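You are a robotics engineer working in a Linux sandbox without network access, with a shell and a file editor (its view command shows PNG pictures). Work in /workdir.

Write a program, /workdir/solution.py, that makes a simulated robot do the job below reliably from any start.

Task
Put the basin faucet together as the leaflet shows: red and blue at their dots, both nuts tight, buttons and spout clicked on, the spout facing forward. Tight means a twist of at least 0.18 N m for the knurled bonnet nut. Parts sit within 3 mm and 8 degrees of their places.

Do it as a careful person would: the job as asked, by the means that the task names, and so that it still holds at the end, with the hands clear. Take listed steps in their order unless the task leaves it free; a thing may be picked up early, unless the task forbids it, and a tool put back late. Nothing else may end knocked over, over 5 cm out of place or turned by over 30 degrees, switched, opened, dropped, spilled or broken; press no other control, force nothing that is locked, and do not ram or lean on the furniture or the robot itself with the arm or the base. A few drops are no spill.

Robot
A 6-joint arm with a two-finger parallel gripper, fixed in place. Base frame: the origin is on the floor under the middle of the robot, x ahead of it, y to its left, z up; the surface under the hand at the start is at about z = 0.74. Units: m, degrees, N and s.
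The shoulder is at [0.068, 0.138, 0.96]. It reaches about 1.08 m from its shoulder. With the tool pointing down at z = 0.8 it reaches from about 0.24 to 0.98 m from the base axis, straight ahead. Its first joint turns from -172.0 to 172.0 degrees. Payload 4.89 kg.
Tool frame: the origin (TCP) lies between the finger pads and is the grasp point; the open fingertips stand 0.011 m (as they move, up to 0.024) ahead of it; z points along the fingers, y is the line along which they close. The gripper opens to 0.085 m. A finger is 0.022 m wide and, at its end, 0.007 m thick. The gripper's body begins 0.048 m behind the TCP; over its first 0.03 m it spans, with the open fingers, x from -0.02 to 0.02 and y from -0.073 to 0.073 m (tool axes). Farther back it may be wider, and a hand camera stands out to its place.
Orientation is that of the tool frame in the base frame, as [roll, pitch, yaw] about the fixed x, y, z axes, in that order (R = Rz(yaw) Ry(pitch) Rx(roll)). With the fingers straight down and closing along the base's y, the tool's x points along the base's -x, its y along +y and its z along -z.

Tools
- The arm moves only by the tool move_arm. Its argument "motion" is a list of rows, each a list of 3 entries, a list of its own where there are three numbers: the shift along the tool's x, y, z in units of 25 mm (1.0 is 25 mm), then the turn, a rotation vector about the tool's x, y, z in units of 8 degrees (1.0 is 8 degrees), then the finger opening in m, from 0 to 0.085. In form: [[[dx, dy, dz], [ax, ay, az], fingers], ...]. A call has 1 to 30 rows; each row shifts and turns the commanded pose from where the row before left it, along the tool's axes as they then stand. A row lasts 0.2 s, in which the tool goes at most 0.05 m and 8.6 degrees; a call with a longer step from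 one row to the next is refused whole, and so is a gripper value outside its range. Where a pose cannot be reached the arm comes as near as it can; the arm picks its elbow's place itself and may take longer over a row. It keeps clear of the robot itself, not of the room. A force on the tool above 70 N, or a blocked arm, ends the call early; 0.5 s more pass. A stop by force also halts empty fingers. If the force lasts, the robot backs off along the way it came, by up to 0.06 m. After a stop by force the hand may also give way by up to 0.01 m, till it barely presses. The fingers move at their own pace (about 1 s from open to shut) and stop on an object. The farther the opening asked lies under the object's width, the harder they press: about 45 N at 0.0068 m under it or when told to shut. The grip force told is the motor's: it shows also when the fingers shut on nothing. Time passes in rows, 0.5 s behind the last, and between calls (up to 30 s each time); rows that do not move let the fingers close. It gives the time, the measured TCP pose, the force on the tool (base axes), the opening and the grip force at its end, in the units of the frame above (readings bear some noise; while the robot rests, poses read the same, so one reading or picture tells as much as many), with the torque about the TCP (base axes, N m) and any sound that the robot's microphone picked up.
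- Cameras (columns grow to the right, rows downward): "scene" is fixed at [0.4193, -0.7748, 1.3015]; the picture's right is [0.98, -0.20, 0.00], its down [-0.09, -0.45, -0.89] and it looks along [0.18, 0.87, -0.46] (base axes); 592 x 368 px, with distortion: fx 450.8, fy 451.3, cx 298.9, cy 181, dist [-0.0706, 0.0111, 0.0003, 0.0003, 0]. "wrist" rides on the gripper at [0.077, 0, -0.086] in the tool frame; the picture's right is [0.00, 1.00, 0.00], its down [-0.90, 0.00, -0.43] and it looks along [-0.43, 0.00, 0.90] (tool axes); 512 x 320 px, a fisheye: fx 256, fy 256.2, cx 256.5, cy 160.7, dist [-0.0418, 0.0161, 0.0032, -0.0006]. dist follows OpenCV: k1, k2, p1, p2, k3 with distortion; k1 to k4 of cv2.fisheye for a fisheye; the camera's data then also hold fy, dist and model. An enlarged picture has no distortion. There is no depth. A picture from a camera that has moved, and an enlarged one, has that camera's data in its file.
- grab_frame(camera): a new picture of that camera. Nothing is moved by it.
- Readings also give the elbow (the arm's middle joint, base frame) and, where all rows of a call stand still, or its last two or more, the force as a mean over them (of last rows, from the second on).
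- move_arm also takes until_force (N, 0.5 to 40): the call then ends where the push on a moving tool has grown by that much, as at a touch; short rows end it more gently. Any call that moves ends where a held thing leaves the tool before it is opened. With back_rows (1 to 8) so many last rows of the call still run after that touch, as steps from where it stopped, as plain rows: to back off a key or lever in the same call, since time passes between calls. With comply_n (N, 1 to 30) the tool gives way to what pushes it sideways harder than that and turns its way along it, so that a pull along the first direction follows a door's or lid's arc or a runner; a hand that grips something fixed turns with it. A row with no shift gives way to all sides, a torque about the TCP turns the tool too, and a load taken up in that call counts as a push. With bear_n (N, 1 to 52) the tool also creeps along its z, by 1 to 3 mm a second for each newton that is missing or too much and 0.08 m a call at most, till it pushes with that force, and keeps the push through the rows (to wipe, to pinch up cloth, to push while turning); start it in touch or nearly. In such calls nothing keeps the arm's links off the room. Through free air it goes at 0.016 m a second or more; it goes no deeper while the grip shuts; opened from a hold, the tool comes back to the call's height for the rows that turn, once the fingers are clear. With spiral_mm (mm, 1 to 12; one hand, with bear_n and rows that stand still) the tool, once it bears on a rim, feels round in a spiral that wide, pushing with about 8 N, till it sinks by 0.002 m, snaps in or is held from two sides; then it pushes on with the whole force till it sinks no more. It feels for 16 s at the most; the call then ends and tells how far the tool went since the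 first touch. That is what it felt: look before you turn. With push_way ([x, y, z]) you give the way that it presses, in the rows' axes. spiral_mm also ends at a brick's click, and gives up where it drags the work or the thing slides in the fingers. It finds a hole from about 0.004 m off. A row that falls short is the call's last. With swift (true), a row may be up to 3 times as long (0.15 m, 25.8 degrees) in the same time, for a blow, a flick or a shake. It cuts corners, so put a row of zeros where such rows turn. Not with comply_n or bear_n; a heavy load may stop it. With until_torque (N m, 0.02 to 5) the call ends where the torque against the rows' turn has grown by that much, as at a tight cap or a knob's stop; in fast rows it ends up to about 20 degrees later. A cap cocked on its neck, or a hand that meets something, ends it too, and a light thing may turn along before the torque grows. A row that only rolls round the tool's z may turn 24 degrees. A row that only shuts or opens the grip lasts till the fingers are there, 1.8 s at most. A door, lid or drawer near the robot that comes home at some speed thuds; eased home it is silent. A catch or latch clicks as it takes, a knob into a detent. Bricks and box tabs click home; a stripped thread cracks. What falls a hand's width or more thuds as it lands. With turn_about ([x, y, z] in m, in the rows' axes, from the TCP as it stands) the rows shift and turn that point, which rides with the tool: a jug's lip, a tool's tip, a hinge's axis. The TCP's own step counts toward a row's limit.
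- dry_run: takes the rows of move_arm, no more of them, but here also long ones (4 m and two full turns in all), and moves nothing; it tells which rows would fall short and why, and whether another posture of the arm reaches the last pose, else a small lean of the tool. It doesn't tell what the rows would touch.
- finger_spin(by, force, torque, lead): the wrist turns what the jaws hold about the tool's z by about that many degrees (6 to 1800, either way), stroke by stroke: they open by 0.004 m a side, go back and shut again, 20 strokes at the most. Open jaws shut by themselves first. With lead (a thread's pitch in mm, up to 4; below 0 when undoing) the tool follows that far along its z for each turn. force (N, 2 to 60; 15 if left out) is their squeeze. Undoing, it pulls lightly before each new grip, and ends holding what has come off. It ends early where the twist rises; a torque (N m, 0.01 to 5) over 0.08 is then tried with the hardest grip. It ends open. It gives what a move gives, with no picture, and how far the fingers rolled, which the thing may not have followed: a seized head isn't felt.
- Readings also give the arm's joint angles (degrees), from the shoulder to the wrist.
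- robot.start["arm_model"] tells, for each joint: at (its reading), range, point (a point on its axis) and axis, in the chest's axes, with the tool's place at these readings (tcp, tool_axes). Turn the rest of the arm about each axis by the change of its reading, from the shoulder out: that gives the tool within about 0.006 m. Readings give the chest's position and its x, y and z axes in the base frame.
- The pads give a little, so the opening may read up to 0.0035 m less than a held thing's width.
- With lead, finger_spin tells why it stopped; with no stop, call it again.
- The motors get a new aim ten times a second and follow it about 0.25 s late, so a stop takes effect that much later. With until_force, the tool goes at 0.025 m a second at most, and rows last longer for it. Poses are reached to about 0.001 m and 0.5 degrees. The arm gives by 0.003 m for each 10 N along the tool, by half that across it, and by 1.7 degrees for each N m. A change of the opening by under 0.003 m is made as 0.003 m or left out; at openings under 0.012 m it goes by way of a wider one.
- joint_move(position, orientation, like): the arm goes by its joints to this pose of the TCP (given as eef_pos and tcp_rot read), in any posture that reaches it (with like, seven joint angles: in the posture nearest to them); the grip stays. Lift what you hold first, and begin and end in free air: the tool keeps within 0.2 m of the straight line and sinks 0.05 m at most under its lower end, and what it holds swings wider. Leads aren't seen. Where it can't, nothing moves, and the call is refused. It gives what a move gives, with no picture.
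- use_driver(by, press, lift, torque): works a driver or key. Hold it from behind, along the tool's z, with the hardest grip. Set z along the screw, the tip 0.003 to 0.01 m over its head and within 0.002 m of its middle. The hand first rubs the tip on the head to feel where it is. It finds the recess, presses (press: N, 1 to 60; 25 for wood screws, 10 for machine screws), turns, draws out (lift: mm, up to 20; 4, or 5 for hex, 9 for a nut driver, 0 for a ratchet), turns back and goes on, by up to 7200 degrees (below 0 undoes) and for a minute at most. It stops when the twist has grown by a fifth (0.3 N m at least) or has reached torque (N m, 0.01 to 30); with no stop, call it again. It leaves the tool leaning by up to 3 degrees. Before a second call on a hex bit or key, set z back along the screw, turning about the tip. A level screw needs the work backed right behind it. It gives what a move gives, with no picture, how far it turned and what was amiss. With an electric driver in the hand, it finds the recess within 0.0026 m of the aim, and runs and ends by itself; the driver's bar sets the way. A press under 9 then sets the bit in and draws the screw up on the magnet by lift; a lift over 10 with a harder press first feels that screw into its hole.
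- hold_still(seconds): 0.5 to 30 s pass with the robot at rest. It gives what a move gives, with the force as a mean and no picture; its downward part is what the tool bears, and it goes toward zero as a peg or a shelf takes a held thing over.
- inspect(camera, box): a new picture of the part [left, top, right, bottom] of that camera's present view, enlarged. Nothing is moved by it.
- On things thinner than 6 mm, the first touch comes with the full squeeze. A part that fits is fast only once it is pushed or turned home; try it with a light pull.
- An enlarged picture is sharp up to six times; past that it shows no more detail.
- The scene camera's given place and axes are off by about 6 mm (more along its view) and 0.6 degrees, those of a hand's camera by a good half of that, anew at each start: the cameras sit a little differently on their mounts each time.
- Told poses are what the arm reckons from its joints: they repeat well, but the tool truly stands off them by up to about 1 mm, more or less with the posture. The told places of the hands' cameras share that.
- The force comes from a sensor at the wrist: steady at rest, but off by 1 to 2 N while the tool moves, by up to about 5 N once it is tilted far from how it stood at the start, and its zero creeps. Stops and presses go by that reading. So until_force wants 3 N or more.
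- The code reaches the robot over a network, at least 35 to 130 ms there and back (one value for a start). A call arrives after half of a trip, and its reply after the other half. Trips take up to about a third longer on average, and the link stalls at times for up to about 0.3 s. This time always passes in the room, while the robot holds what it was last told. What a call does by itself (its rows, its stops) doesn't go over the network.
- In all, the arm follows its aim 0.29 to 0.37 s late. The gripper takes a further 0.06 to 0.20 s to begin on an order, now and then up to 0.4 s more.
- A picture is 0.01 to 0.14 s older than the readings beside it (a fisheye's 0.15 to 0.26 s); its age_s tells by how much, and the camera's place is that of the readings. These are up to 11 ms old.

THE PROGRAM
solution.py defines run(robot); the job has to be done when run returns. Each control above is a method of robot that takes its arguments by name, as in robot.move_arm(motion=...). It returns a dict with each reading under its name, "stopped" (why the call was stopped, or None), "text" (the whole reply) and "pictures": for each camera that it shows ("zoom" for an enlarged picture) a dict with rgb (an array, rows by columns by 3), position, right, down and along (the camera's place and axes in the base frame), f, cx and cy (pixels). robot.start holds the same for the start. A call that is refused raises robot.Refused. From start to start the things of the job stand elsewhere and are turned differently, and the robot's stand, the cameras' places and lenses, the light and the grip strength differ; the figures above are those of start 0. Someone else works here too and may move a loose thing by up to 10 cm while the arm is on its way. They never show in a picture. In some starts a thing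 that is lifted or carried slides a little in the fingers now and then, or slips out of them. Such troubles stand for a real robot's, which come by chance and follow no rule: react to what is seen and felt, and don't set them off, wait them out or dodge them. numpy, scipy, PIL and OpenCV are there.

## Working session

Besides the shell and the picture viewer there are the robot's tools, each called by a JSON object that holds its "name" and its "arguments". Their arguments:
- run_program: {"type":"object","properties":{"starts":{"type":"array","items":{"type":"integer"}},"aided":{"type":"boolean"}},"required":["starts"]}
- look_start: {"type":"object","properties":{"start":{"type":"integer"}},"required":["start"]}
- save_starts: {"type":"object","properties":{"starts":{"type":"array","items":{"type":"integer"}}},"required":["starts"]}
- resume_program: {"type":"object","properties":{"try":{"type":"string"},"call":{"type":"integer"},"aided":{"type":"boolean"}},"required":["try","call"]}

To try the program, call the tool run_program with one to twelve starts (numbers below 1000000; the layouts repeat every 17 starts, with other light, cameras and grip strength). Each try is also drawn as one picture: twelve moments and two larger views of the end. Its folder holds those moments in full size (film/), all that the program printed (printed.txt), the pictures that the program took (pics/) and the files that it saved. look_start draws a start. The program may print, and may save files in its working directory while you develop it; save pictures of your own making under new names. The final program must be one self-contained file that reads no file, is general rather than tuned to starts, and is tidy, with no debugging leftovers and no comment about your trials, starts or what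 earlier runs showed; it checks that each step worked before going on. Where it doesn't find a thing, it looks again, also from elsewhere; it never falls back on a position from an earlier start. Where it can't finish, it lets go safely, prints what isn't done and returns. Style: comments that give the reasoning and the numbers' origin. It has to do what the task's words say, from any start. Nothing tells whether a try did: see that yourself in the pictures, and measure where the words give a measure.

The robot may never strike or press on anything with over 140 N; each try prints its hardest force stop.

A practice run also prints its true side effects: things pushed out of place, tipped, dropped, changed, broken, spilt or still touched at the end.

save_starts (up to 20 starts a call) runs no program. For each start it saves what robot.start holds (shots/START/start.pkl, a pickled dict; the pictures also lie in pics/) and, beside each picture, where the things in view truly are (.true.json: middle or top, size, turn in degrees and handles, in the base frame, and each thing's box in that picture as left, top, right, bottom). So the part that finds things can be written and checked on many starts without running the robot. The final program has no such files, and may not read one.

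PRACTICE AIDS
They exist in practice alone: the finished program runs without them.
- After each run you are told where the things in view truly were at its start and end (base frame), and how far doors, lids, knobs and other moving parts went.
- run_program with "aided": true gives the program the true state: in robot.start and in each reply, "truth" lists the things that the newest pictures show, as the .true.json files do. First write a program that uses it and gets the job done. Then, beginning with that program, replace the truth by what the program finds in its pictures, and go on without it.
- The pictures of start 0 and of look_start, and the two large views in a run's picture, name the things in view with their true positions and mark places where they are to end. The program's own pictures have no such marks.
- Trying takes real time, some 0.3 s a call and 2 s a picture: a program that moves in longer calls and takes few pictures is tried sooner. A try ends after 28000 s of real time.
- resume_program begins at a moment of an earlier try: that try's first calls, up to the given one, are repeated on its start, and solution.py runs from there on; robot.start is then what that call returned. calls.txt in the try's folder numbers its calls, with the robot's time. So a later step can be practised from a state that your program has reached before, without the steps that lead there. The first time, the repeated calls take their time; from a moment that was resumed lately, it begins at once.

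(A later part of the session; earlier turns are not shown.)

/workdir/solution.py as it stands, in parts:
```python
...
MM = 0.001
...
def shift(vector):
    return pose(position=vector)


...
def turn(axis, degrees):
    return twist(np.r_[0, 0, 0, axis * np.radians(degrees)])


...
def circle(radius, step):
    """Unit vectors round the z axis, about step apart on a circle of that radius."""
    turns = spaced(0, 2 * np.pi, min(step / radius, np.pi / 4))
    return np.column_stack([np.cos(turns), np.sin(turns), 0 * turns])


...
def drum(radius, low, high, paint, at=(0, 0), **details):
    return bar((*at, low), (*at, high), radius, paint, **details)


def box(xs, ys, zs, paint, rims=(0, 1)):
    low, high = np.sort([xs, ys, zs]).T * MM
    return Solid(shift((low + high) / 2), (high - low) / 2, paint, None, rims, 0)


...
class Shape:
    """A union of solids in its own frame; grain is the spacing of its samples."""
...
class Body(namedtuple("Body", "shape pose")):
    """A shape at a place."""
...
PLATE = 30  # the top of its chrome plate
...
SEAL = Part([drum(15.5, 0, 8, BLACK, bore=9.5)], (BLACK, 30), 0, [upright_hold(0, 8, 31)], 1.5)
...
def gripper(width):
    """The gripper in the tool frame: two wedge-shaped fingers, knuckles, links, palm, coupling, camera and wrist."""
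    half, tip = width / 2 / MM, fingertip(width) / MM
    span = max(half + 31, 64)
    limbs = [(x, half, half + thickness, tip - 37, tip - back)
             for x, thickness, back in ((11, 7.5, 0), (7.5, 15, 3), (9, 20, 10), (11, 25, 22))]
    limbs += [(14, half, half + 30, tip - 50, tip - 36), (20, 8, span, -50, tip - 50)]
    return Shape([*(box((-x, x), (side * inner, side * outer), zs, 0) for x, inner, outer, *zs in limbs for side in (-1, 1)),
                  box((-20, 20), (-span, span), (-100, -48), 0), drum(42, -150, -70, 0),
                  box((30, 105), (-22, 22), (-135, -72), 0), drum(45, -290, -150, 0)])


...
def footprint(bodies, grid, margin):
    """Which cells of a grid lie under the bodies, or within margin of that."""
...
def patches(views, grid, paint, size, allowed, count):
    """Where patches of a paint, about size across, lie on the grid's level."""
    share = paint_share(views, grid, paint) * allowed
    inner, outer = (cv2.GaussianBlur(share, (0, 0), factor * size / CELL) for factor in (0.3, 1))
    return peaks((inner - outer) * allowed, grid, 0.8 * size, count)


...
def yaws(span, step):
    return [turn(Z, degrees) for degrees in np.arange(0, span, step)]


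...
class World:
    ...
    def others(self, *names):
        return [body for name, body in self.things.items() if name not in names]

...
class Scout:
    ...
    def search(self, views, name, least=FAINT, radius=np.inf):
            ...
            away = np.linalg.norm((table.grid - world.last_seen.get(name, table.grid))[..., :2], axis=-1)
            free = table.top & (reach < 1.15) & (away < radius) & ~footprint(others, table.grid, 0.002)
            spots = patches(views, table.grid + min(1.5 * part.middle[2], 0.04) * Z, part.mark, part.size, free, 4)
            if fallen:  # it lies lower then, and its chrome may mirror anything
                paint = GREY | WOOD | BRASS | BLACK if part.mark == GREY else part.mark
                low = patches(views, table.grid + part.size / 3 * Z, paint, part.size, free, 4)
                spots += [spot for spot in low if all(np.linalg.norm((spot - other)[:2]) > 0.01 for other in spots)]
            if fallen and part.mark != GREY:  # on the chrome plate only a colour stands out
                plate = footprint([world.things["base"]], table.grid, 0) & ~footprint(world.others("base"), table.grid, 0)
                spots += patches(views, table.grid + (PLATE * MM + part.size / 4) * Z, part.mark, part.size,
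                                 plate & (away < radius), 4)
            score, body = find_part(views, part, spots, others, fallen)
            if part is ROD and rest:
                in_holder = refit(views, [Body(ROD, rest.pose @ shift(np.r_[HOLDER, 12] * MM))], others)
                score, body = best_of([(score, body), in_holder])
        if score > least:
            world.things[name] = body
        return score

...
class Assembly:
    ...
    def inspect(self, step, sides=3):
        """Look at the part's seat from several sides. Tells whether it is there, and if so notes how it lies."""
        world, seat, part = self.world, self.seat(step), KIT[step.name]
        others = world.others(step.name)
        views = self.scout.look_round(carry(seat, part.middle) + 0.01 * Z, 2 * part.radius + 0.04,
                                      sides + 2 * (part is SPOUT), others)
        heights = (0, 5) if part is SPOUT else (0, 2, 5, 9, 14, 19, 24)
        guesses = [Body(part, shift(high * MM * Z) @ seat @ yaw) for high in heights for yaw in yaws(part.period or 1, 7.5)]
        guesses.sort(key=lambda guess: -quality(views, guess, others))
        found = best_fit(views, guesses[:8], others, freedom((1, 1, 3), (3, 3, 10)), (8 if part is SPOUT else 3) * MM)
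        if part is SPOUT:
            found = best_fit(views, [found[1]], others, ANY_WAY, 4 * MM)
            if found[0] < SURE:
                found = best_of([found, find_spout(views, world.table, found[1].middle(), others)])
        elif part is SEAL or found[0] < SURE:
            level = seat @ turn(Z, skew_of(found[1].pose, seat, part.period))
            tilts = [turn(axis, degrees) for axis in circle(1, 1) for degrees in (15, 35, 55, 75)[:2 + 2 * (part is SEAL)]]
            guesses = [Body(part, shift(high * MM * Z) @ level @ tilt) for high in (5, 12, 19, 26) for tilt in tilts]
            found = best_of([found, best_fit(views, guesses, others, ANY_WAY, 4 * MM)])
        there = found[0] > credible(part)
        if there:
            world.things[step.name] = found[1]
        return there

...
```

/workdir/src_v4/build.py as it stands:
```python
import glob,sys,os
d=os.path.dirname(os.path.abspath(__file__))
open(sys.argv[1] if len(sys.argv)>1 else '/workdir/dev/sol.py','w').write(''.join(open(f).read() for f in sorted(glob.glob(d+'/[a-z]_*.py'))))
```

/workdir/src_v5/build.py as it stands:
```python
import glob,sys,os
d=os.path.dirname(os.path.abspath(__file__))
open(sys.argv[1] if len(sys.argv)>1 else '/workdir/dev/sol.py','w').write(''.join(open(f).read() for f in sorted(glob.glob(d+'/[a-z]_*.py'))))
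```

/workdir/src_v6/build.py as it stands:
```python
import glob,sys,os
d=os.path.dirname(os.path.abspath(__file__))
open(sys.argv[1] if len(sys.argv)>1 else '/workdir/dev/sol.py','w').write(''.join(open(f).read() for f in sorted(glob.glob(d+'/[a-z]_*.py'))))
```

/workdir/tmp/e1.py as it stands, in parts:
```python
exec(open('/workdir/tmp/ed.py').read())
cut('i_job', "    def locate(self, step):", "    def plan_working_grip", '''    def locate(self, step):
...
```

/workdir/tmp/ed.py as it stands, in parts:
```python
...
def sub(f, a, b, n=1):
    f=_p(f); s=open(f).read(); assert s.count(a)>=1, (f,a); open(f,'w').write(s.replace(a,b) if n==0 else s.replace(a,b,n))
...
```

```bash
cd /workdir; cat src/a_geometry.py src/c_vision.py
```

```text
"""Assemble the basin faucet of the leaflet with one arm and its hand camera.

Every thing is modelled by a few cylinders and boxes. The models are fitted to
pictures to find the things, to see how a part lies in the fingers and to check
that it sits; the same models keep the hand clear of what it must not touch.

Poses are 4 x 4 matrices in the robot's base frame, in metres. The sizes of the
things are in millimetres, measured in enlarged pictures and with the gripper.
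"""
import contextlib
import functools
import itertools
from collections import namedtuple

import cv2
import numpy as np
from scipy.spatial import cKDTree
from scipy.spatial.transform import Rotation

MM = 0.001
TABLE = 0.74  # height of the work surface, as the task gives it
X, Y, Z = np.eye(3)


class Setback(Exception):
    """A step went wrong in a way that a fresh look and another try may mend."""


# ---------------------------------------------------------------- geometry

def unit(v):
    return v / (np.linalg.norm(v, axis=-1, keepdims=True) + 1e-12)


def pose(rotation=np.eye(3), position=(0, 0, 0)):
    matrix = np.eye(4)
    matrix[:3, :3], matrix[:3, 3] = rotation, position
    return matrix


def shift(vector):
    return pose(position=vector)


def twist(motion):
    """The pose for six numbers: a shift, then a rotation vector in radians."""
    return pose(cv2.Rodrigues(np.array(motion[3:], float))[0], motion[:3])


def turn(axis, degrees):
    return twist(np.r_[0, 0, 0, axis * np.radians(degrees)])


def about(point, motion):
    """A turn carried out about a point instead of the origin."""
    return shift(point) @ motion @ shift(-point)


def untwist(matrix):
    return np.r_[matrix[:3, 3], Rotation.from_matrix(matrix[:3, :3]).as_rotvec()]


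def inverse(matrix):
    return pose(matrix[:3, :3].T, -matrix[:3, :3].T @ matrix[:3, 3])


def carry(matrix, points):
    return points @ matrix[:3, :3].T + matrix[:3, 3]


def angle(a, b):
    return np.degrees(np.arccos(np.clip(unit(a) @ unit(b), -1, 1)))


def heading(vector):
    return np.degrees(np.arctan2(vector[1], vector[0]))


def skew_of(place, seat, period):
    """By how many degrees a pose is turned about z from a seat, for a thing that repeats with that period."""
    return period and (heading(place[:3, 0]) - heading(seat[:3, 0]) + period / 2) % period - period / 2


def height_of(place):
    """How many mm a point or a pose lies over the table."""
    return ((place[2, 3] if place.ndim == 2 else place[2]) - TABLE) / MM


def axes_along(z):
    """Right-handed axes whose third is z."""
    x = unit(np.cross(Y if abs(z[1]) < 0.9 else X, z))
    return np.column_stack([x, np.cross(z, x), z])


def spaced(low, high, step):
    """Evenly spread values at most step apart that keep off both ends."""
    count = max(1, int(np.ceil((high - low) / step)))
    return low + (np.arange(count) + 0.5) * (high - low) / count


def circle(radius, step):
    """Unit vectors round the z axis, about step apart on a circle of that radius."""
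    turns = spaced(0, 2 * np.pi, min(step / radius, np.pi / 4))
    return np.column_stack([np.cos(turns), np.sin(turns), 0 * turns])


# ------------------------------------------------------------------ solids

# What a pixel may show, as bits. Chrome counts as grey where it mirrors the
# ceiling or the walls; elsewhere it takes on the colour of the table.
GREEN, GREY, WOOD, BRASS, RED, BLUE, BLACK = (1 << bit for bit in range(7))

# radii is None for a box, else the radius at the lower and the upper end; rims
# tells which ends show an edge; bore is the radius of a hole along the axis.
Solid = namedtuple("Solid", "frame half paint radii rims bore")


def bar(start, end, radius, paint, taper=0, rims=(0, 1), bore=0):
    """A cylinder, or with taper a cone that widens by so much, between two points."""
    start, end = np.array(start) * MM, np.array(end) * MM
    frame = pose(axes_along(unit(end - start)), (start + end) / 2)
    radii = np.array([radius, radius + taper]) * MM
    half = [radii.mean(), radii.mean(), np.linalg.norm(end - start) / 2]
    return Solid(frame, half, paint, radii, rims, bore * MM)


def drum(radius, low, high, paint, at=(0, 0), **details):
    return bar((*at, low), (*at, high), radius, paint, **details)


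def box(xs, ys, zs, paint, rims=(0, 1)):
    low, high = np.sort([xs, ys, zs]).T * MM
    return Solid(shift((low + high) / 2), (high - low) / 2, paint, None, rims, 0)


def creases(solid, step):
    """Yield points on a solid's sharp edges, and the edges' directions there."""
    for end in solid.rims:
        height = Z * solid.half[2] * (2 * end - 1)
        if solid.radii is not None:
            for radius in filter(None, (solid.radii[end], solid.bore)):
                out = circle(radius, step)
                yield out * radius + height, np.cross(Z, out)
            continue
        for axis, side in itertools.product((0, 1), (-1, 1)):
            way, out = np.eye(3)[axis], np.eye(3)[1 - axis] * side
            along = spaced(-solid.half[axis], solid.half[axis], step)[:, None]
            yield along * way + out * solid.half + height, 0 * along + way
    if solid.radii is None and len(solid.rims) == 2:
        along = spaced(-solid.half[2], solid.half[2], step)[:, None]
        for corner in itertools.product((-1, 1), (-1, 1), (0,)):
            yield along * Z + solid.half * corner, 0 * along + Z


def skin(solid, step=3 * MM):
    """Points all over a solid's surface."""
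    ticks = [np.linspace(-h, h, int(2 * h / step) + 2) for h in solid.half]
    grid = np.stack(np.meshgrid(*ticks), -1).reshape(-1, 3)
    grid = grid[np.isclose(abs(grid), solid.half).any(1)]
    if solid.radii is not None:
        radius = np.interp(grid[:, 2], ticks[2][[0, -1]], solid.radii)
        reach = np.hypot(grid[:, 0], grid[:, 1]) + 1e-9
        side = np.isclose(abs(grid[:, :2]), solid.half[0]).any(1)
        grid[:, :2] *= np.where(side | (reach > radius), radius / reach, 1)[:, None]
    return carry(solid.frame, grid)


class Shape:
    """A union of solids in its own frame; grain is the spacing of its samples."""

    def __init__(self, solids, grain=1.5):
        self.solids, self.grain = solids, grain * MM
        self.axes = np.array([s.frame[:3, :3] for s in solids])
        self.centres = np.array([s.frame[:3, 3] for s in solids])
        self.half = np.array([s.half for s in solids])
        self.round = np.array([s.radii is not None for s in solids])
        self.paint = np.array([s.paint for s in solids])
        self.bore = np.array([s.bore for s in solids])
        signs = np.array(list(itertools.product((-1, 1), repeat=3)))
        self.corners = np.vstack([carry(s.frame, signs * s.half) for s in solids])
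        self.middle = (self.corners.min(0) + self.corners.max(0)) / 2
        self.radius = np.linalg.norm(self.corners - self.middle, axis=1).max()

    def skin(self):
        return np.vstack([skin(s) for s in self.solids])

    def creases(self):
        return [(carry(s.frame, points), ways @ s.frame[:3, :3].T)
                for s in self.solids for points, ways in creases(s, self.grain)]

    def edges(self, eye):
        """Points and directions of the creases and of the outline as seen from eye."""
        found = list(self.creases)
        for solid in self.solids:
            if solid.radii is None:
                continue
            x, y, z = carry(inverse(solid.frame), eye)
            slope = np.diff(solid.radii)[0] / (2 * solid.half[2])
            # The outline of a cone is where its tangent plane holds the eye.
            cosine = (solid.half[0] + slope * z) / np.hypot(x, y)
            if abs(cosine) >= 1:
                continue
            along = spaced(-solid.half[2], solid.half[2], self.grain)[:, None]
            for side in np.arctan2(y, x) + np.arccos(cosine) * np.array([-1, 1]):
                out = np.array([np.cos(side), np.sin(side), 0])
                way = Z + slope * out
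                found.append((carry(solid.frame, out * solid.half[0] + along * way),
                              0 * along + solid.frame[:3, :3] @ unit(way)))
        return found

    def distance(self, points):
        """How far each point lies outside the shape (inside: below zero)."""
        local = abs((points - self.centres[:, None]) @ self.axes)
        flat = local[self.round]
        flat[..., 0], flat[..., 1] = np.hypot(flat[..., 0], flat[..., 1]), 0
        local[self.round] = flat
        over = local - self.half[:, None]
        outside = np.linalg.norm(np.maximum(over, 0), axis=-1)
        return (outside + np.minimum(over.max(-1), 0)).min(0)

    def cast(self, eye, rays, grow=0.0):
        """How far each ray goes till it meets the grown shape (inf: never), and which solid."""
        start = (eye - self.centres[:, None]) @ self.axes
        way = rays @ self.axes + 1e-12
        half = np.maximum(self.half[:, None] + grow, 1e-5)
        middle, spread = -start / way, half / abs(way)
        # For a cylinder one circle takes the place of the two pairs of side planes.
        o, d = start[self.round, :, :2], way[self.round, :, :2]
        speed = (d * d).sum(-1, keepdims=True)
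        nearest = -(o * d).sum(-1, keepdims=True) / speed
        room = half[self.round, :, :1] ** 2 - ((o + nearest * d) ** 2).sum(-1, keepdims=True)
        middle[self.round, :, :2] = nearest
        spread[self.round, :, :2] = np.sign(room) * np.sqrt(abs(room) / speed)
        enter, leave = (middle - spread).max(-1), (middle + spread).min(-1)
        depth = np.where((enter < leave) & (enter > 0), enter, np.inf)
        return depth.min(0), depth.argmin(0)

    def surface(self, points, solid):
        """The normals at points on these solids, and whether each lies in a bore."""
        local = np.einsum("ni,nij->nj", points - self.centres[solid], self.axes[solid])
        face = (abs(local) - self.half[solid]).argmax(1)
        reach = np.hypot(local[:, 0], local[:, 1])
        normals = np.eye(3)[face] * np.sign(local)
        side = self.round[solid] & (reach > self.half[solid, 0] - 1e-6)
        normals[side] = unit(local[side] * [1, 1, 0])
        return np.einsum("nij,nj->ni", self.axes[solid], normals), reach < self.bore[solid]


class Body(namedtuple("Body", "shape pose")):
    """A shape at a place."""

    def at(self, place):
        return Body(self.shape, place)

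    def middle(self):
        return carry(self.pose, self.shape.middle)

    def skin(self):
        return carry(self.pose, self.shape.skin)

    def distance(self, points):
        return self.shape.distance(carry(inverse(self.pose), points))

    def cast(self, eye, rays, grow=0.0):
        return self.shape.cast(carry(inverse(self.pose), eye), rays @ self.pose[:3, :3], grow)


def first_hit(bodies, eye, rays, grow):
    """How far each ray goes till it meets one of the bodies."""
    depth = np.full(len(rays), np.inf)
    for body in bodies:
        aside = np.linalg.norm(np.cross(body.middle() - eye, rays), axis=1)
        near = aside < body.shape.radius + grow
        if near.any():
            depth[near] = np.minimum(depth[near], body.cast(eye, rays[near], grow)[0])
    return depth


# ------------------------------------------------------------------ vision

# Where each paint lies in the plane of log(red / green) and log(blue / green),
# counted from the table's own colour so that the light's cast drops out. Light
# and shade stretch each paint from a point to a line.
PAINT_LINES = {GREEN: ((-0.15, 0.02), (0.02, 0)), GREY: ((0.02, 0.21), (0.25, 0.02)),
               WOOD: ((0.38, -0.1), (0.56, -0.4)), BRASS: ((0.22, -0.45), (0.5, -1.4)),
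               RED: ((0.95, 0), (1.5, 0)), BLUE: ((-0.2, 0.45), (-0.6, 0.66))}


def tones(rgb, blur):
    """Log brightness and the two log colour ratios of each pixel."""
    logs = np.log(cv2.GaussianBlur(rgb.astype(np.float32), (0, 0), blur) + 4)
    return np.dstack([logs.mean(2), logs[..., 0] - logs[..., 1], logs[..., 2] - logs[..., 1]])


def table_colour(pictures):
    """The colour ratios of the table: the most common among the greenish pixels."""
    ratios = np.vstack([tones(p["rgb"], 1)[::4, ::4, 1:].reshape(-1, 2) for p in pictures])
    ratios = ratios[(ratios < -0.04).all(1)]
    colour = np.median(ratios, 0)
    for _ in range(4):
        colour = ratios[np.linalg.norm(ratios - colour, axis=1) < 0.06].mean(0)
    return colour


def camera_pose(picture):
    axes = np.column_stack([picture[key] for key in ("right", "down", "along")])
    return pose(Rotation.from_matrix(axes).as_matrix(), picture["position"])


class Lens:
    """What the pictures of the hand camera share: its error of mounting and its colour cast."""

    def __init__(self, green):
        self.mount, self.green = np.eye(4), green


class View:
    """An enlarged picture, which is a plain pinhole picture, with the hand that shows in it."""

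    def __init__(self, picture, lens, tool, width):
        self.told, self.lens = camera_pose(picture), lens
        self.f, self.centre = picture["f"], np.array([picture["cx"], picture["cy"]])
        self.size = np.array(picture["rgb"].shape[1::-1])
        self.hand = Body(Shape(gripper(round(width + 0.002, 3)).solids[:-2]), tool)
        # Chrome often differs from the table in colour alone, so colour counts double.
        self.tones = tones(picture["rgb"], 0.8) * np.float32([1, 2, 2])
        smooth = tones(picture["rgb"], 1.1)
        ratios, gaps = smooth[..., 1:] - np.float32(lens.green), []
        for a, b in np.float32(list(PAINT_LINES.values())):
            share = np.clip((ratios - a) @ (b - a) / ((b - a) @ (b - a)), 0, 1)
            gaps.append(np.linalg.norm(ratios - a - share[..., None] * (b - a), axis=2))
        self.paint = np.uint8(list(PAINT_LINES))[np.argmin(gaps, 0)]
        # Black rubber is about a third as bright as the table; what is tinged green may be mere shadow.
        green = self.paint == GREEN
        level = np.median(smooth[green, 0] if green.any() else smooth[..., 0])
        self.paint[(self.paint & (GREEN | GREY) > 0) & (smooth[..., 0] < level - 0.55 - 0.15 * green)] |= BLACK
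        coarse = np.stack(np.meshgrid(*(spaced(0, size, 6) for size in self.size)), -1)
        depth = self.hand.cast(self.eye, self.rays(coarse.reshape(-1, 2)), 1.5 * MM)[0]
        hidden = np.uint8(np.isfinite(depth)).reshape(coarse.shape[:2])
        self.paint[cv2.resize(hidden, self.size, interpolation=cv2.INTER_NEAREST) > 0] = 0

    @property
    def pose(self):
        return self.told @ self.lens.mount

    @property
    def eye(self):
        return self.pose[:3, 3]

    def pixels(self, points):
        local = carry(inverse(self.pose), points)
        return self.centre + self.f * local[..., :2] / np.maximum(local[..., 2:], 1e-3)

    def rays(self, pixels):
        return unit(np.c_[(pixels - self.centre) / self.f, np.ones(len(pixels))]) @ self.pose[:3, :3].T

    def within(self, pixels):
        return ((pixels >= 1) & (pixels <= self.size - 2)).all(-1)

    def shows(self, points, others):
        """Which points lie in the picture, clear of the hand and of the other bodies."""
        rays = points - self.eye
        depth = first_hit([self.hand, *others], self.eye, unit(rays), 1 * MM)
        return self.within(self.pixels(points)) & (depth > np.linalg.norm(rays, axis=1) - 2 * MM)

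    def paint_at(self, points):
        """The paint bits that the picture shows at these points; 0 outside it or behind the hand."""
        pixels = self.pixels(points)
        column, row = np.moveaxis(np.clip(pixels + 0.5, 0, self.size - 1).astype(int), -1, 0)
        return self.paint[row, column] * self.within(pixels)


def paint_template(view, body, others):
    """Points on a body and on the table round it, with the paints that they should show."""
    eye, middle, shape = view.eye, body.middle(), body.shape
    step = max(shape.grain, shape.radius / 40)
    ticks = spaced(-shape.radius - 4 * step, shape.radius + 4 * step, step)
    grid = np.stack(np.meshgrid(ticks, ticks, [0]), -1).reshape(-1, 3)
    rays = unit(middle + grid @ axes_along(unit(middle - eye)).T - eye)
    depth, solid = body.cast(eye, rays)
    hit = np.isfinite(depth)
    points = eye + rays[hit] * depth[hit, None]
    normals, hollow = shape.surface(carry(inverse(body.pose), points), solid[hit])
    normals = normals @ body.pose[:3, :3].T
    mirrored = rays[hit, 2] - 2 * (rays[hit] * normals).sum(1) * normals[:, 2]
    paints = shape.paint[solid[hit]]
    telling = (paints > 0) & ~hollow & ((paints != GREY) | (mirrored > 0.2)) & view.shows(points, others)
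    gap = cv2.distanceTransform(np.uint8(~hit).reshape(len(ticks), -1), cv2.DIST_L2, 3).ravel()
    rim = rays[(gap > 1.5) & (gap < 3.5)]
    rim = eye + rim[np.isinf(first_hit(others, eye, rim, 2 * MM))] * np.linalg.norm(middle - eye)
    return np.vstack([points[telling], rim]), np.r_[paints[telling], np.full(len(rim), GREEN)]


def paint_match(views, body, others, shifts=np.zeros((1, 3))):
    """How well the colours fit the body, from 0 to 1, for each of these shifts of it.

    Every paint of the body has to fit, however little there is of it, and so has
    the table round it: the result is the geometric mean over them. A paint that
    can't be seen at all counts against the body, unseen table doesn't.
    """
    groups = [GREEN, *sorted(set(body.shape.paint) - {0})]
    good, count = np.ones((len(groups), len(shifts))), np.full((len(groups), len(shifts)), 4.0)
    good[0] = 4
    for view in views:
        points, paints = paint_template(view, body, others)
        for index, paint in enumerate(groups):
            some = points[paints == paint]
            seen = view.paint_at(some[::len(some) // 80 + 1, None] + shifts)
            weight = len(some) / max(1, len(seen))
            count[index] += weight * (seen > 0).sum(0)
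            good[index] += weight * (seen & paint > 0).sum(0)
    return np.exp(np.log(good / count).mean(0))


def edge_samples(view, body, others, reach):
    """The body's visible edges and the steps of tone that the picture shows across them.

    Returns the points, the direction across each, and for each a row of offsets
    up to reach with the strength (0 to 1) of a step at that offset.
    """
    eye = view.eye
    found = body.shape.edges(carry(inverse(body.pose), eye))
    points = carry(body.pose, np.vstack([points for points, _ in found]))
    ways = np.vstack([ways for _, ways in found]) @ body.pose[:3, :3].T
    rays, depth = unit(points - eye), np.linalg.norm(points - eye, axis=1)
    across = np.cross(ways, rays)
    keep = ((np.linalg.norm(across, axis=1) > 0.3) & view.shows(points, others)
            & (body.cast(eye, rays, -0.4 * MM)[0] > depth - 1 * MM))
    points, ways, across = points[keep], ways[keep], unit(across[keep])
    if not keep.any():
        return points, across, np.zeros((0, 1)), np.zeros((0, 1))
    step = max(depth.mean() / view.f, reach / 14)
    offsets = np.arange(-round(reach / step) - 2, round(reach / step) + 3) * step
    # Three rows side by side along the edge: steps that run another way wash out.
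    profile = 0
    for along in (-0.7 * MM, 0, 0.7 * MM):
        row = (points + along * ways)[:, None] + offsets[:, None] * across[:, None]
        profile += cv2.remap(view.tones, np.float32(view.pixels(row)), None, cv2.INTER_LINEAR,
                             borderMode=cv2.BORDER_REPLICATE) / 3
    rise = np.linalg.norm(profile[:, 2:] - profile[:, :-2], axis=2)
    left, peak, right = rise[:, :-2], rise[:, 1:-1], rise[:, 2:]
    summit = (peak > left) & (peak >= right)
    between = summit * (left - right) / np.minimum(2 * (left - 2 * peak + right), -1e-6)
    # A step of 0.08, some four times the grain of a poor picture, counts half.
    return points, across, offsets[2:-2] + between * step, summit * peak ** 2 / (peak ** 2 + 0.08 ** 2)


def edge_match(views, body, others):
    """The share of the body's visible edges that the pictures bear out."""
    support = [[]]
    for view in views:
        _, _, offsets, strength = edge_samples(view, body, others, 1.5 * MM)
        spread = np.hypot(0.3 * MM, 0.7 * np.linalg.norm(body.middle() - view.eye) / view.f)
        support.append((strength * np.exp(-0.5 * (offsets / spread) ** 2)).max(1))
    return np.concatenate(support).sum() / (sum(map(len, support)) + 10)


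def freedom(shifts, turns, axes=np.eye(3)):
    """The ways in which a fit may move a body: how far (mm, degrees) along and about these axes."""
    scales = np.r_[np.multiply(shifts, MM), np.radians(turns)]
    return (np.kron(np.eye(2), axes) * scales)[:, scales > 0]


ON_TABLE = freedom((5, 5, 0), (0, 0, 10))
ANY_WAY = freedom((5, 5, 5), (10, 10, 10))


def fit(views, body, others, free, reach, mount_free=np.zeros((6, 0))):
    """Move the body, by about reach at most, till its edges lie on those of the pictures.

    Chrome and threads show many false edges. So each point is drawn to all steps
    near it, the less the farther they are, and that nearness narrows round by round.
    With mount_free the camera's mounting is fitted too, on the body and on the
    open pads: only things at two distances tell a tilt of it from a shift.
    """
    if not views:
        return body
    lens = views[0].lens
    last = np.hypot(0.15 * MM, 0.6 * np.mean([np.linalg.norm(body.middle() - v.eye) / v.f for v in views]))
    total = np.zeros(free.shape[1] + mount_free.shape[1])
    for spreads in np.geomspace(max(reach / 2, last), last, 16).reshape(4, 4):
        middle, rows = body.middle(), []
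        pads = [(view, Body(PADS, view.hand.pose)) for view in views[:3] if mount_free.size]
        for view, subject in [(view, body) for view in views] + pads:
            points, across, offsets, strength = edge_samples(view, subject, others, 2.5 * spreads[0])
            moved = np.c_[across, np.cross(points - middle, across)] @ free * (subject is body)
            local, normal = carry(inverse(view.pose), points), across @ view.pose[:3, :3]
            slopes = np.c_[moved, -np.c_[normal, np.cross(local, normal)] @ mount_free]
            rows.append((slopes, offsets, strength))
        change = 0 * total
        for spread in spreads:
            # The points' errors are far from independent, so each counts a tenth
            # against the wish to move no farther than free suggests.
            matrix, vector = np.eye(len(total)), -total
            for slopes, offsets, strength in rows:
                pull = strength * np.exp(-0.5 * ((offsets - (slopes @ change)[:, None]) / spread) ** 2)
                pull *= 0.1 / spread ** 2 / (pull.sum(1, keepdims=True) + 0.2)
                matrix += slopes.T * pull.sum(1) @ slopes
                vector = vector + slopes.T @ (pull * offsets).sum(1)
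            change = np.linalg.solve(matrix, vector)
        total += change
        own, mount = np.split(change, [free.shape[1]])
        body = body.at(about(middle, twist(free @ own)) @ body.pose)
        lens.mount = lens.mount @ twist(mount_free @ mount)
    return body
```

```bash
cd /workdir; cat src/d_search.py; python3 src/build.py; awk 'length>120 {print FILENAME": "FNR": "length}' src/[a-z]_*.py
```

```text
# ------------------------------------------------------------ finding things

CELL = 4 * MM  # the maps of the table have cells this wide


def square(centre, reach, step=CELL):
    """A level grid of points round a centre, as rows by columns by 3."""
    ticks = np.arange(-round(reach / step), round(reach / step) + 1) * step
    return centre + np.stack(np.meshgrid(ticks, ticks, [0]), -1)[:, :, 0]


def disc(diameter):
    cells = int(diameter / CELL) | 1
    return cv2.getStructuringElement(cv2.MORPH_ELLIPSE, (cells, cells))


def paint_share(views, points, paint):
    """For each point, the share of the views that show this paint there."""
    seen = np.array([view.paint_at(points) for view in views])
    return np.float32((seen & paint > 0).sum(0) / ((seen > 0).sum(0) + 0.5))


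def footprint(bodies, grid, margin):
    """Which cells of a grid lie under the bodies, or within margin of that."""
    mask = np.zeros(grid.shape[:2], np.uint8)
    for body in bodies:
        for solid in body.shape.corners.reshape(-1, 8, 3):
            cells = (carry(body.pose, solid) - grid[0, 0])[:, :2] / CELL
            cv2.fillConvexPoly(mask, cv2.convexHull(np.int32(cells.round())), 1)
    return cv2.dilate(mask, disc(2 * margin)) > 0


def peaks(score, grid, apart, count):
    """The best points of a map that lie so far apart, down to a quarter of the very best."""
    score, found = score.copy(), []
    least = max(score.max() / 4, 0.02)
    while len(found) < count and score.max() > least:
        found.append(grid[np.unravel_index(score.argmax(), score.shape)])
        score[np.linalg.norm(grid - found[-1], axis=-1) < apart] = 0
    return found


def patches(views, grid, paint, size, allowed, count):
    """Where patches of a paint, about size across, lie on the grid's level."""
    share = paint_share(views, grid, paint) * allowed
    inner, outer = (cv2.GaussianBlur(share, (0, 0), factor * size / CELL) for factor in (0.3, 1))
    return peaks((inner - outer) * allowed, grid, 0.8 * size, count)


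def best_views(views, point, count=5):
    """The views that show a point, those that show it largest first."""
    showing = [view for view in views if view.paint_at(point)]
    return sorted(showing, key=lambda view: np.linalg.norm(point - view.eye) / view.f)[:count]


def best_shift(views, body, others, shifts):
    """The body at the shift where the colours fit best, and how well they do."""
    scores = paint_match(views, body, others, shifts)
    # The top is flat where colour can't tell, so take the middle of it.
    top = shifts[scores > 0.99 * scores.max()].mean(0)
    return scores.max(), body.at(shift(top) @ body.pose)


def resting(shape, attitude, point, floor=TABLE):
    """The shape in that attitude with its middle over a point and its lowest spot on the floor."""
    middle, lowest = carry(attitude, shape.middle), carry(attitude, shape.skin)[:, 2].min()
    return Body(shape, shift([point[0] - middle[0], point[1] - middle[1], floor - lowest]) @ attitude)


def floor_under(point, others):
    """The height on which a loose thing lies at this point: the table's, or the base's if it fell on that."""
    above = np.r_[point[:2], TABLE + 0.1]
    drop = first_hit([body for body in others if body.shape is BASE], above, -Z[None], 0)[0]
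    return np.clip(above[2] - drop, TABLE, TABLE + PLATE * MM)


def search(views, shape, spots, attitudes, reach, others):
    """Try the attitudes at each spot and up to reach from it; the results, best first."""
    shifts = square(np.zeros(3), reach, max(reach / 10, 1.5 * MM)).reshape(-1, 3)
    bodies = [resting(shape, attitude, spot, floor_under(spot, others)) for spot in spots for attitude in attitudes]
    found = [best_shift(best_views(views, body.middle()), body, others, shifts) for body in bodies]
    return sorted(found, key=lambda result: -result[0])


def yaws(span, step):
    return [turn(Z, degrees) for degrees in np.arange(0, span, step)]


def quality(views, body, others):
    """How well the pictures bear a body out, by colours and edges together; 0 to 1.

    A pose that lies deeper in the table than a fit can err counts for less.
    """
    sunk = TABLE - body.skin()[::5, 2].min()
    likeness = np.sqrt(paint_match(views, body, others)[0] * edge_match(views, body, others))
    return likeness * np.interp(sunk / body.shape.grain, (1, 10), (1, 0))


# A thing that is where the model has it scores 0.5 to 0.9, and look-alikes stay under 0.5. Wide
# views show small parts poorly, so there even a faint likeness is worth a closer look.
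FAINT, LIKELY, SURE = 0.31, 0.45, 0.6


def credible(part):
    """The quality from which close views are believed. Shadows and dark reflections pass for the seal up to 0.63."""
    return 0.65 if part is SEAL else LIKELY


def best_of(results):
    """The best among pairs of a quality and a body."""
    return max(results, key=lambda result: result[0], default=(0, None))


def best_fit(views, guesses, others, free, reach):
    """Fit each guess; the quality and the body of the best."""
    fitted = [fit(views, guess, others, free, reach) for guess in guesses]
    return best_of((quality(views, body, others), body) for body in fitted)


def upright(body):
    return body.pose[2, 2] > np.cos(np.radians(12))


def refit(views, guesses, others, reach=3 * MM):
    """Like best_fit for guesses of one attitude; what rests on a floor is kept so unless it clearly leans."""
    if abs(guesses[0].skin()[:, 2].min() - floor_under(guesses[0].middle(), others)) > 0.3 * MM:
        return best_fit(views, guesses, others, ANY_WAY, reach)
    level = best_fit(views, guesses, others, ON_TABLE, reach)
    if upright(level[1]) and not FAINT < level[0] < SURE:
        return level
    leaning = best_fit(views, [level[1]], others, ANY_WAY, reach)
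    return leaning if leaning[0] > level[0] + 0.12 else level


def lying(part):
    """A part's attitudes on its side. A thin end dips to the table; the cartridge also balances on its body."""
    dips = (-3.9,) if part is ROD else (0, 10.5) if part in CARTRIDGE.values() else (0,)
    return [turn(Y, 90 + dip) for dip in dips]


def find_part(views, part, spots, others, fallen):
    """The quality and the body of the best fit of a small part at any of the spots."""
    groups = [] if part is ROD else [yaws(part.period or 1, 15)]
    if fallen:
        groups += [[yaw @ attitude @ turn(Z, 45) for yaw in yaws(360, 20)] for attitude in lying(part)]
        groups += [[turn(X, 180)]] * (part in TELLTALES)
    found = []
    for spot, attitudes in itertools.product(spots, groups):
        near = best_views(views, spot)
        guesses = search(near, part, [spot], attitudes, max(0.012, 0.8 * part.radius * fallen), others)
        if guesses[0][0] > 0.25:
            # Colour tells little about the turn of a square stem, so the edges have to choose among several.
            score, body = refit(near, [body for _, body in guesses[:3:2] + guesses[1::3][:2]], others)
            # Two things can't be in one place: such a find is the part's twin, or a shadow on something.
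            # Raised by 1 mm, a part is clear of what it merely rests on.
            shared = max((other.distance(body.skin()[::5] + MM * Z) < 0.5 * MM).mean() for other in others)
            found.append((score * np.interp(shared, (0.1, 0.5), (1, 0.3)), body))
    return best_of(found)


def spun(body):
    return [body.at(body.pose @ yaw) for yaw in yaws(body.shape.period or 1, 15)]


def flipped(body):
    return body.at(body.pose @ about(body.shape.middle, turn(X, 180)))


def ends_swapped(views, body, others):
    """Whether the pictures have a part's telltale hole at the other end than the body has."""
    def evidence(twin):
        rim = Body(TELLTALES[body.shape], twin.pose)
        # Along the axis a hole that goes through shows from either end, so only slanting views count.
        slanting = [view for view in views if 20 < angle(view.eye - rim.middle(), rim.middle() - twin.middle()) < 70]
        level = freedom((5, 5, 0), (0, 0, 0), twin.pose[:3, :3])
        # A rim that is there scores over 0.7, mere reflections under 0.4; an unseen end ranks between.
        return max((edge_match([view], fit([view], rim, others, level, 1.5 * MM), others) for view in slanting),
                   default=0.55)
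    return body.shape in TELLTALES and evidence(flipped(body)) > evidence(body)


def find_rest(views, table, others):
    spots = patches(views, table.grid + 0.012 * Z, WOOD, 0.08, table.top & ~footprint(others, table.grid, 0.01), 2)
    guesses = search(views, REST, spots, yaws(360, 15), 0.06, others)
    return best_fit(views, [body for _, body in guesses[:3]], others, ON_TABLE, 0.01)


def base_guess(views, table):
    """The base, from two patches of brass on wood that lie as far apart as its sockets."""
    wood = cv2.blur(paint_share(views, table.grid + 0.02 * Z, WOOD), (25, 25)) > 0.1
    spots = patches(views, table.grid + 0.045 * Z, BRASS, 0.026, table.top & wood, 12)
    return best_of(result for left, right in itertools.permutations(spots, 2)
                   if abs(np.linalg.norm(right - left) - (SOCKETS[1][0] - SOCKETS[0][0]) * MM) < 0.02
                   for result in search(views, BASE, [(left + right) / 2],
                                        [turn(Z, heading(right - left) + more) for more in (-3, 0, 3)], 0.012, []))


def calibrate(views, base):
    """Fit the base together with the camera's mounting, which is off by about 3 mm and 0.3 degrees."""
    # The colours tell how far each view sees the base aside: what turns with the hand is the camera's share.
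    slopes, asides = [], []
    for view in views:
        across = view.pose[:3, :2].T
        seen = best_shift([view], base, [], square(np.zeros(3), 0.015, MM).reshape(-1, 3)[:, :2] @ across)[1]
        slopes.append(np.c_[across[:, :2], -np.eye(2)])
        asides.append(across @ (seen.middle() - base.middle()))
    own, mount = np.linalg.lstsq(np.vstack(slopes), np.concatenate(asides), rcond=None)[0].reshape(2, 2)
    base, views[0].lens.mount = base.at(shift([*own, 0]) @ base.pose), views[0].lens.mount @ shift([*mount, 0])
    for reach in (5 * MM, 3 * MM, 1.5 * MM):
        base = fit(views, base, [], ON_TABLE, reach, freedom((3, 3, 3), (0.4, 0.4, 0.4)))
    return base


def grey_streaks(views, points, others):
    """For each point of a lattice, the share of the views that show a narrow grey streak there."""
    grey, seen = np.zeros((2, *points.shape[:3]), np.float32)
    for view in views:
        # Grey areas much wider than the tube are the leaflet, the plate or a cover; they tell nothing.
        size = int(0.034 * view.f / np.linalg.norm(points.mean((0, 1, 2)) - view.eye)) | 1
        dull = np.float32((view.paint & GREY > 0) | (view.paint == 0))
        kernel = cv2.getStructuringElement(cv2.MORPH_ELLIPSE, (size + 8, size + 8))
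        telling = (cv2.dilate(np.uint8(cv2.blur(dull, (size, size)) > 0.85), kernel) == 0) & (view.paint > 0)
        # The streak lies on the tube's upper side, some 5 mm over its axis.
        pixels = np.float32(view.pixels(points + 5 * MM * Z)).reshape(-1, points.shape[2], 2)
        for total, layer in ((grey, dull * telling), (seen, np.float32(telling))):
            layer = cv2.GaussianBlur(layer, (0, 0), size / 10)
            total += cv2.remap(layer, pixels, None, cv2.INTER_LINEAR).reshape(total.shape)
    volume = grey / np.maximum(seen, 3)
    for body in others:
        near = np.linalg.norm(points - body.middle(), axis=-1) < body.shape.radius
        volume[near] *= body.distance(points[near]) > 5 * MM
    return volume


def spout_guesses(views, table, centre, others, count):
    """Poses of the spout, which may lie any way up, in which its tube runs through grey streaks."""
    points = square(np.r_[centre[:2], TABLE], 0.22) + np.arange(0, 0.14, CELL)[:, None, None, None] * Z
    # A streak that under a third of the views show counts against a pose; the table does so firmly.
    volume = grey_streaks(views, points, others) * table.at(table.top, points) - 0.3
    volume[:2] = -1
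    stretches = [(s.frame, spaced(-s.half[2], s.half[2], 0.012)) for s in SPOUT.solids if s.half[2] > 3 * MM]
    axis = np.vstack([carry(frame, along[:, None] * Z) for frame, along in stretches] + [[0, 0, 0], [0.098, 0, 0.044]])
    ways = np.vstack([0 * along[:, None] + frame[:3, 2] for frame, along in stretches] + [-Z, -Z])

    def score(rotations, places):
        cells = ((axis - SPAN) @ rotations.swapaxes(-1, -2) + places[..., None, :] - points[0, 0, 0]) / CELL
        column, row, level = np.moveaxis(np.clip(cells + 0.5, 0, np.array(volume.shape[::-1]) - 1).astype(int), -1, 0)
        # Upright stretches mirror the table and tell nothing; the two end faces show when they face up.
        rise = rotations[..., 2, :] @ ways.T
        weights = np.c_[1.05 - rise[:, :-2] ** 2, 2 * np.maximum(rise[:, -2:], 0)]
        afloat = np.maximum(level.min(-1) * CELL - 0.025, 0)
        return (weights * volume[level, row, column]).sum(-1) - 200 * afloat

    # Try many turns about the likeliest points, then let the best of them climb.
    spots = peaks(volume + 0.3, points, 0.012, 60)
    if not spots:
        return []
    random = np.random.default_rng(0)
    turns = Rotation.random(6000, random).as_matrix()
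    rotations = np.vstack([turns[np.argsort(-score(turns, spot))[:10]] for spot in spots])
    places = np.repeat(spots, 10, axis=0)
    scores = score(rotations, places)
    for size in np.geomspace(1, 0.15, 200):
        nudges = random.normal(0, size, (len(places), 6))
        tried = Rotation.from_rotvec(0.15 * nudges[:, :3]).as_matrix() @ rotations, places + 5 * MM * nudges[:, 3:]
        new = score(*tried)
        better = new > scores
        rotations[better], places[better], scores[better] = tried[0][better], tried[1][better], new[better]
    guesses = []
    for index in np.argsort(-scores):
        place = pose(rotations[index], places[index]) @ shift(-SPAN)
        if len(guesses) < count and all(abs(carry(place, axis) - carry(g.pose, axis)).max() > 0.012 for g in guesses):
            guesses.append(Body(SPOUT, place))
    return guesses


def find_spout(views, table, centre, others):
    """The quality and the body of the best fit of the spout near a point."""
    found = best_fit(views, spout_guesses(views, table, centre, others, 10), others, ANY_WAY, 6 * MM)
    if found[1] is None:
        return found
    # Of a standing spout only the level run shows as a streak, so try every way to hang the rest from that.
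    guesses = []
    for flip, swing in itertools.product((0, 180), range(0, 360, 10)):
        guess = found[1].at(found[1].pose @ about(SPAN, turn(Z, flip) @ turn(X, swing)))
        skin = guess.skin()[::7]
        # It has to rest on the table or on another thing, within what a guess may be off by.
        if abs(min(skin[:, 2].min() - TABLE, *(2 * body.distance(skin).min() for body in others))) < 0.02:
            guesses.append(fit(views, guess, others, ANY_WAY, 12 * MM))
    return best_fit(views, [found[1], *guesses], others, ANY_WAY, 4 * MM)
src/b_things.py: 136: 125
src/g_scout.py: 169: 122
src/i_job.py: 256: 124
src/i_job.py: 265: 123
```

```bash
cd /workdir; cp -r src src_v7; python3 - <<'E'
exec(open('/workdir/tmp/ed.py').read())
sub('b_things','''    return Shape([*(box((-x, x), (side * inner, side * outer), zs, 0) for x, inner, outer, *zs in limbs for side in (-1, 1)),
                  box((-20, 20), (-span, span), (-100, -48), 0), drum(42, -150, -70, 0),
''','''    solids = [box((-x, x), (side * inner, side * outer), zs, 0) for x, inner, outer, *zs in limbs for side in (-1, 1)]
    return Shape([*solids, box((-20, 20), (-span, span), (-100, -48), 0), drum(42, -150, -70, 0),
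''')
sub('g_scout','''                plate = footprint([world.things["base"]], table.grid, 0) & ~footprint(world.others("base"), table.grid, 0)
                spots += patches(views, table.grid + (PLATE * MM + part.size / 4) * Z, part.mark, part.size,
                                 plate & (away < radius), 4)
''','''                plate = footprint([world.things["base"]], table.grid, 0) & (away < radius)
                spots += patches(views, table.grid + (PLATE * MM + part.size / 4) * Z, part.mark, part.size,
                                 plate & ~footprint(world.others("base"), table.grid, 0), 4)
''')
sub('i_job','''        guesses = [Body(part, shift(high * MM * Z) @ seat @ yaw) for high in heights for yaw in yaws(part.period or 1, 7.5)]
''','''        guesses = [Body(part, shift(high * MM * Z) @ seat @ yaw)
                   for high in heights for yaw in yaws(part.period or 1, 7.5)]
''')
sub('i_job','''            tilts = [turn(axis, degrees) for axis in circle(1, 1) for degrees in (15, 35, 55, 75)[:2 + 2 * (part is SEAL)]]
''','''            slants = (15, 35, 55, 75) if part is SEAL else (15, 35)
            tilts = [turn(axis, degrees) for axis in circle(1, 1) for degrees in slants]
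''')
E
awk 'length>120 {print FILENAME": "FNR": "length}' src/[a-z]_*.py; python3 src/build.py /workdir/solution.py; python3 -m py_compile solution.py; python3 -m pyflakes solution.py; tail -8 solution.py; md5sum solution.py; sed -n 33,42p src/h_hands.py
```

```text
def run(robot):
    assembly = Assembly(robot)
    try:
        assembly.work()
    except (Setback, robot.Refused) as trouble:
        print(f"Stopped: {trouble}. Not done:", ", ".join(name for name in KIT if name not in assembly.world.mounted))
40965263f68349a9010921dcc4c4849b  solution.py
        closed, tip = gripper(round(hold.width, 3)), fingertip(hold.width)
        # A point of the hold's line comes to lie on the pad: so far aside, and so far from the fingertips.
        on_pad = np.tile(np.c_[offsets[:, 0], 0 * offsets[:, 0], tip - offsets[:, 1]], (5, 1))
        on_line = np.repeat(line[(spaced(0, len(line), len(line) / 4.5)).astype(int)], len(offsets), axis=0)
        for spin, pitch in itertools.product(range(0, 360, hold.step), np.arange(-180, 180, 7.5)):
            axes = axes_along(unit(way)) @ tool_attitude(spin, pitch)[:3, :3]
            tilts = np.array([angle(place[:3, :3] @ axes[:, 2], -Z) for place in places])
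            slants = np.array([abs(place[2, :3] @ axes[:, 1]) for place in places])
            if tilts.max() > 62 or slants.max() > 0.55:
                continue
python3.13: No module named pyflakes
```

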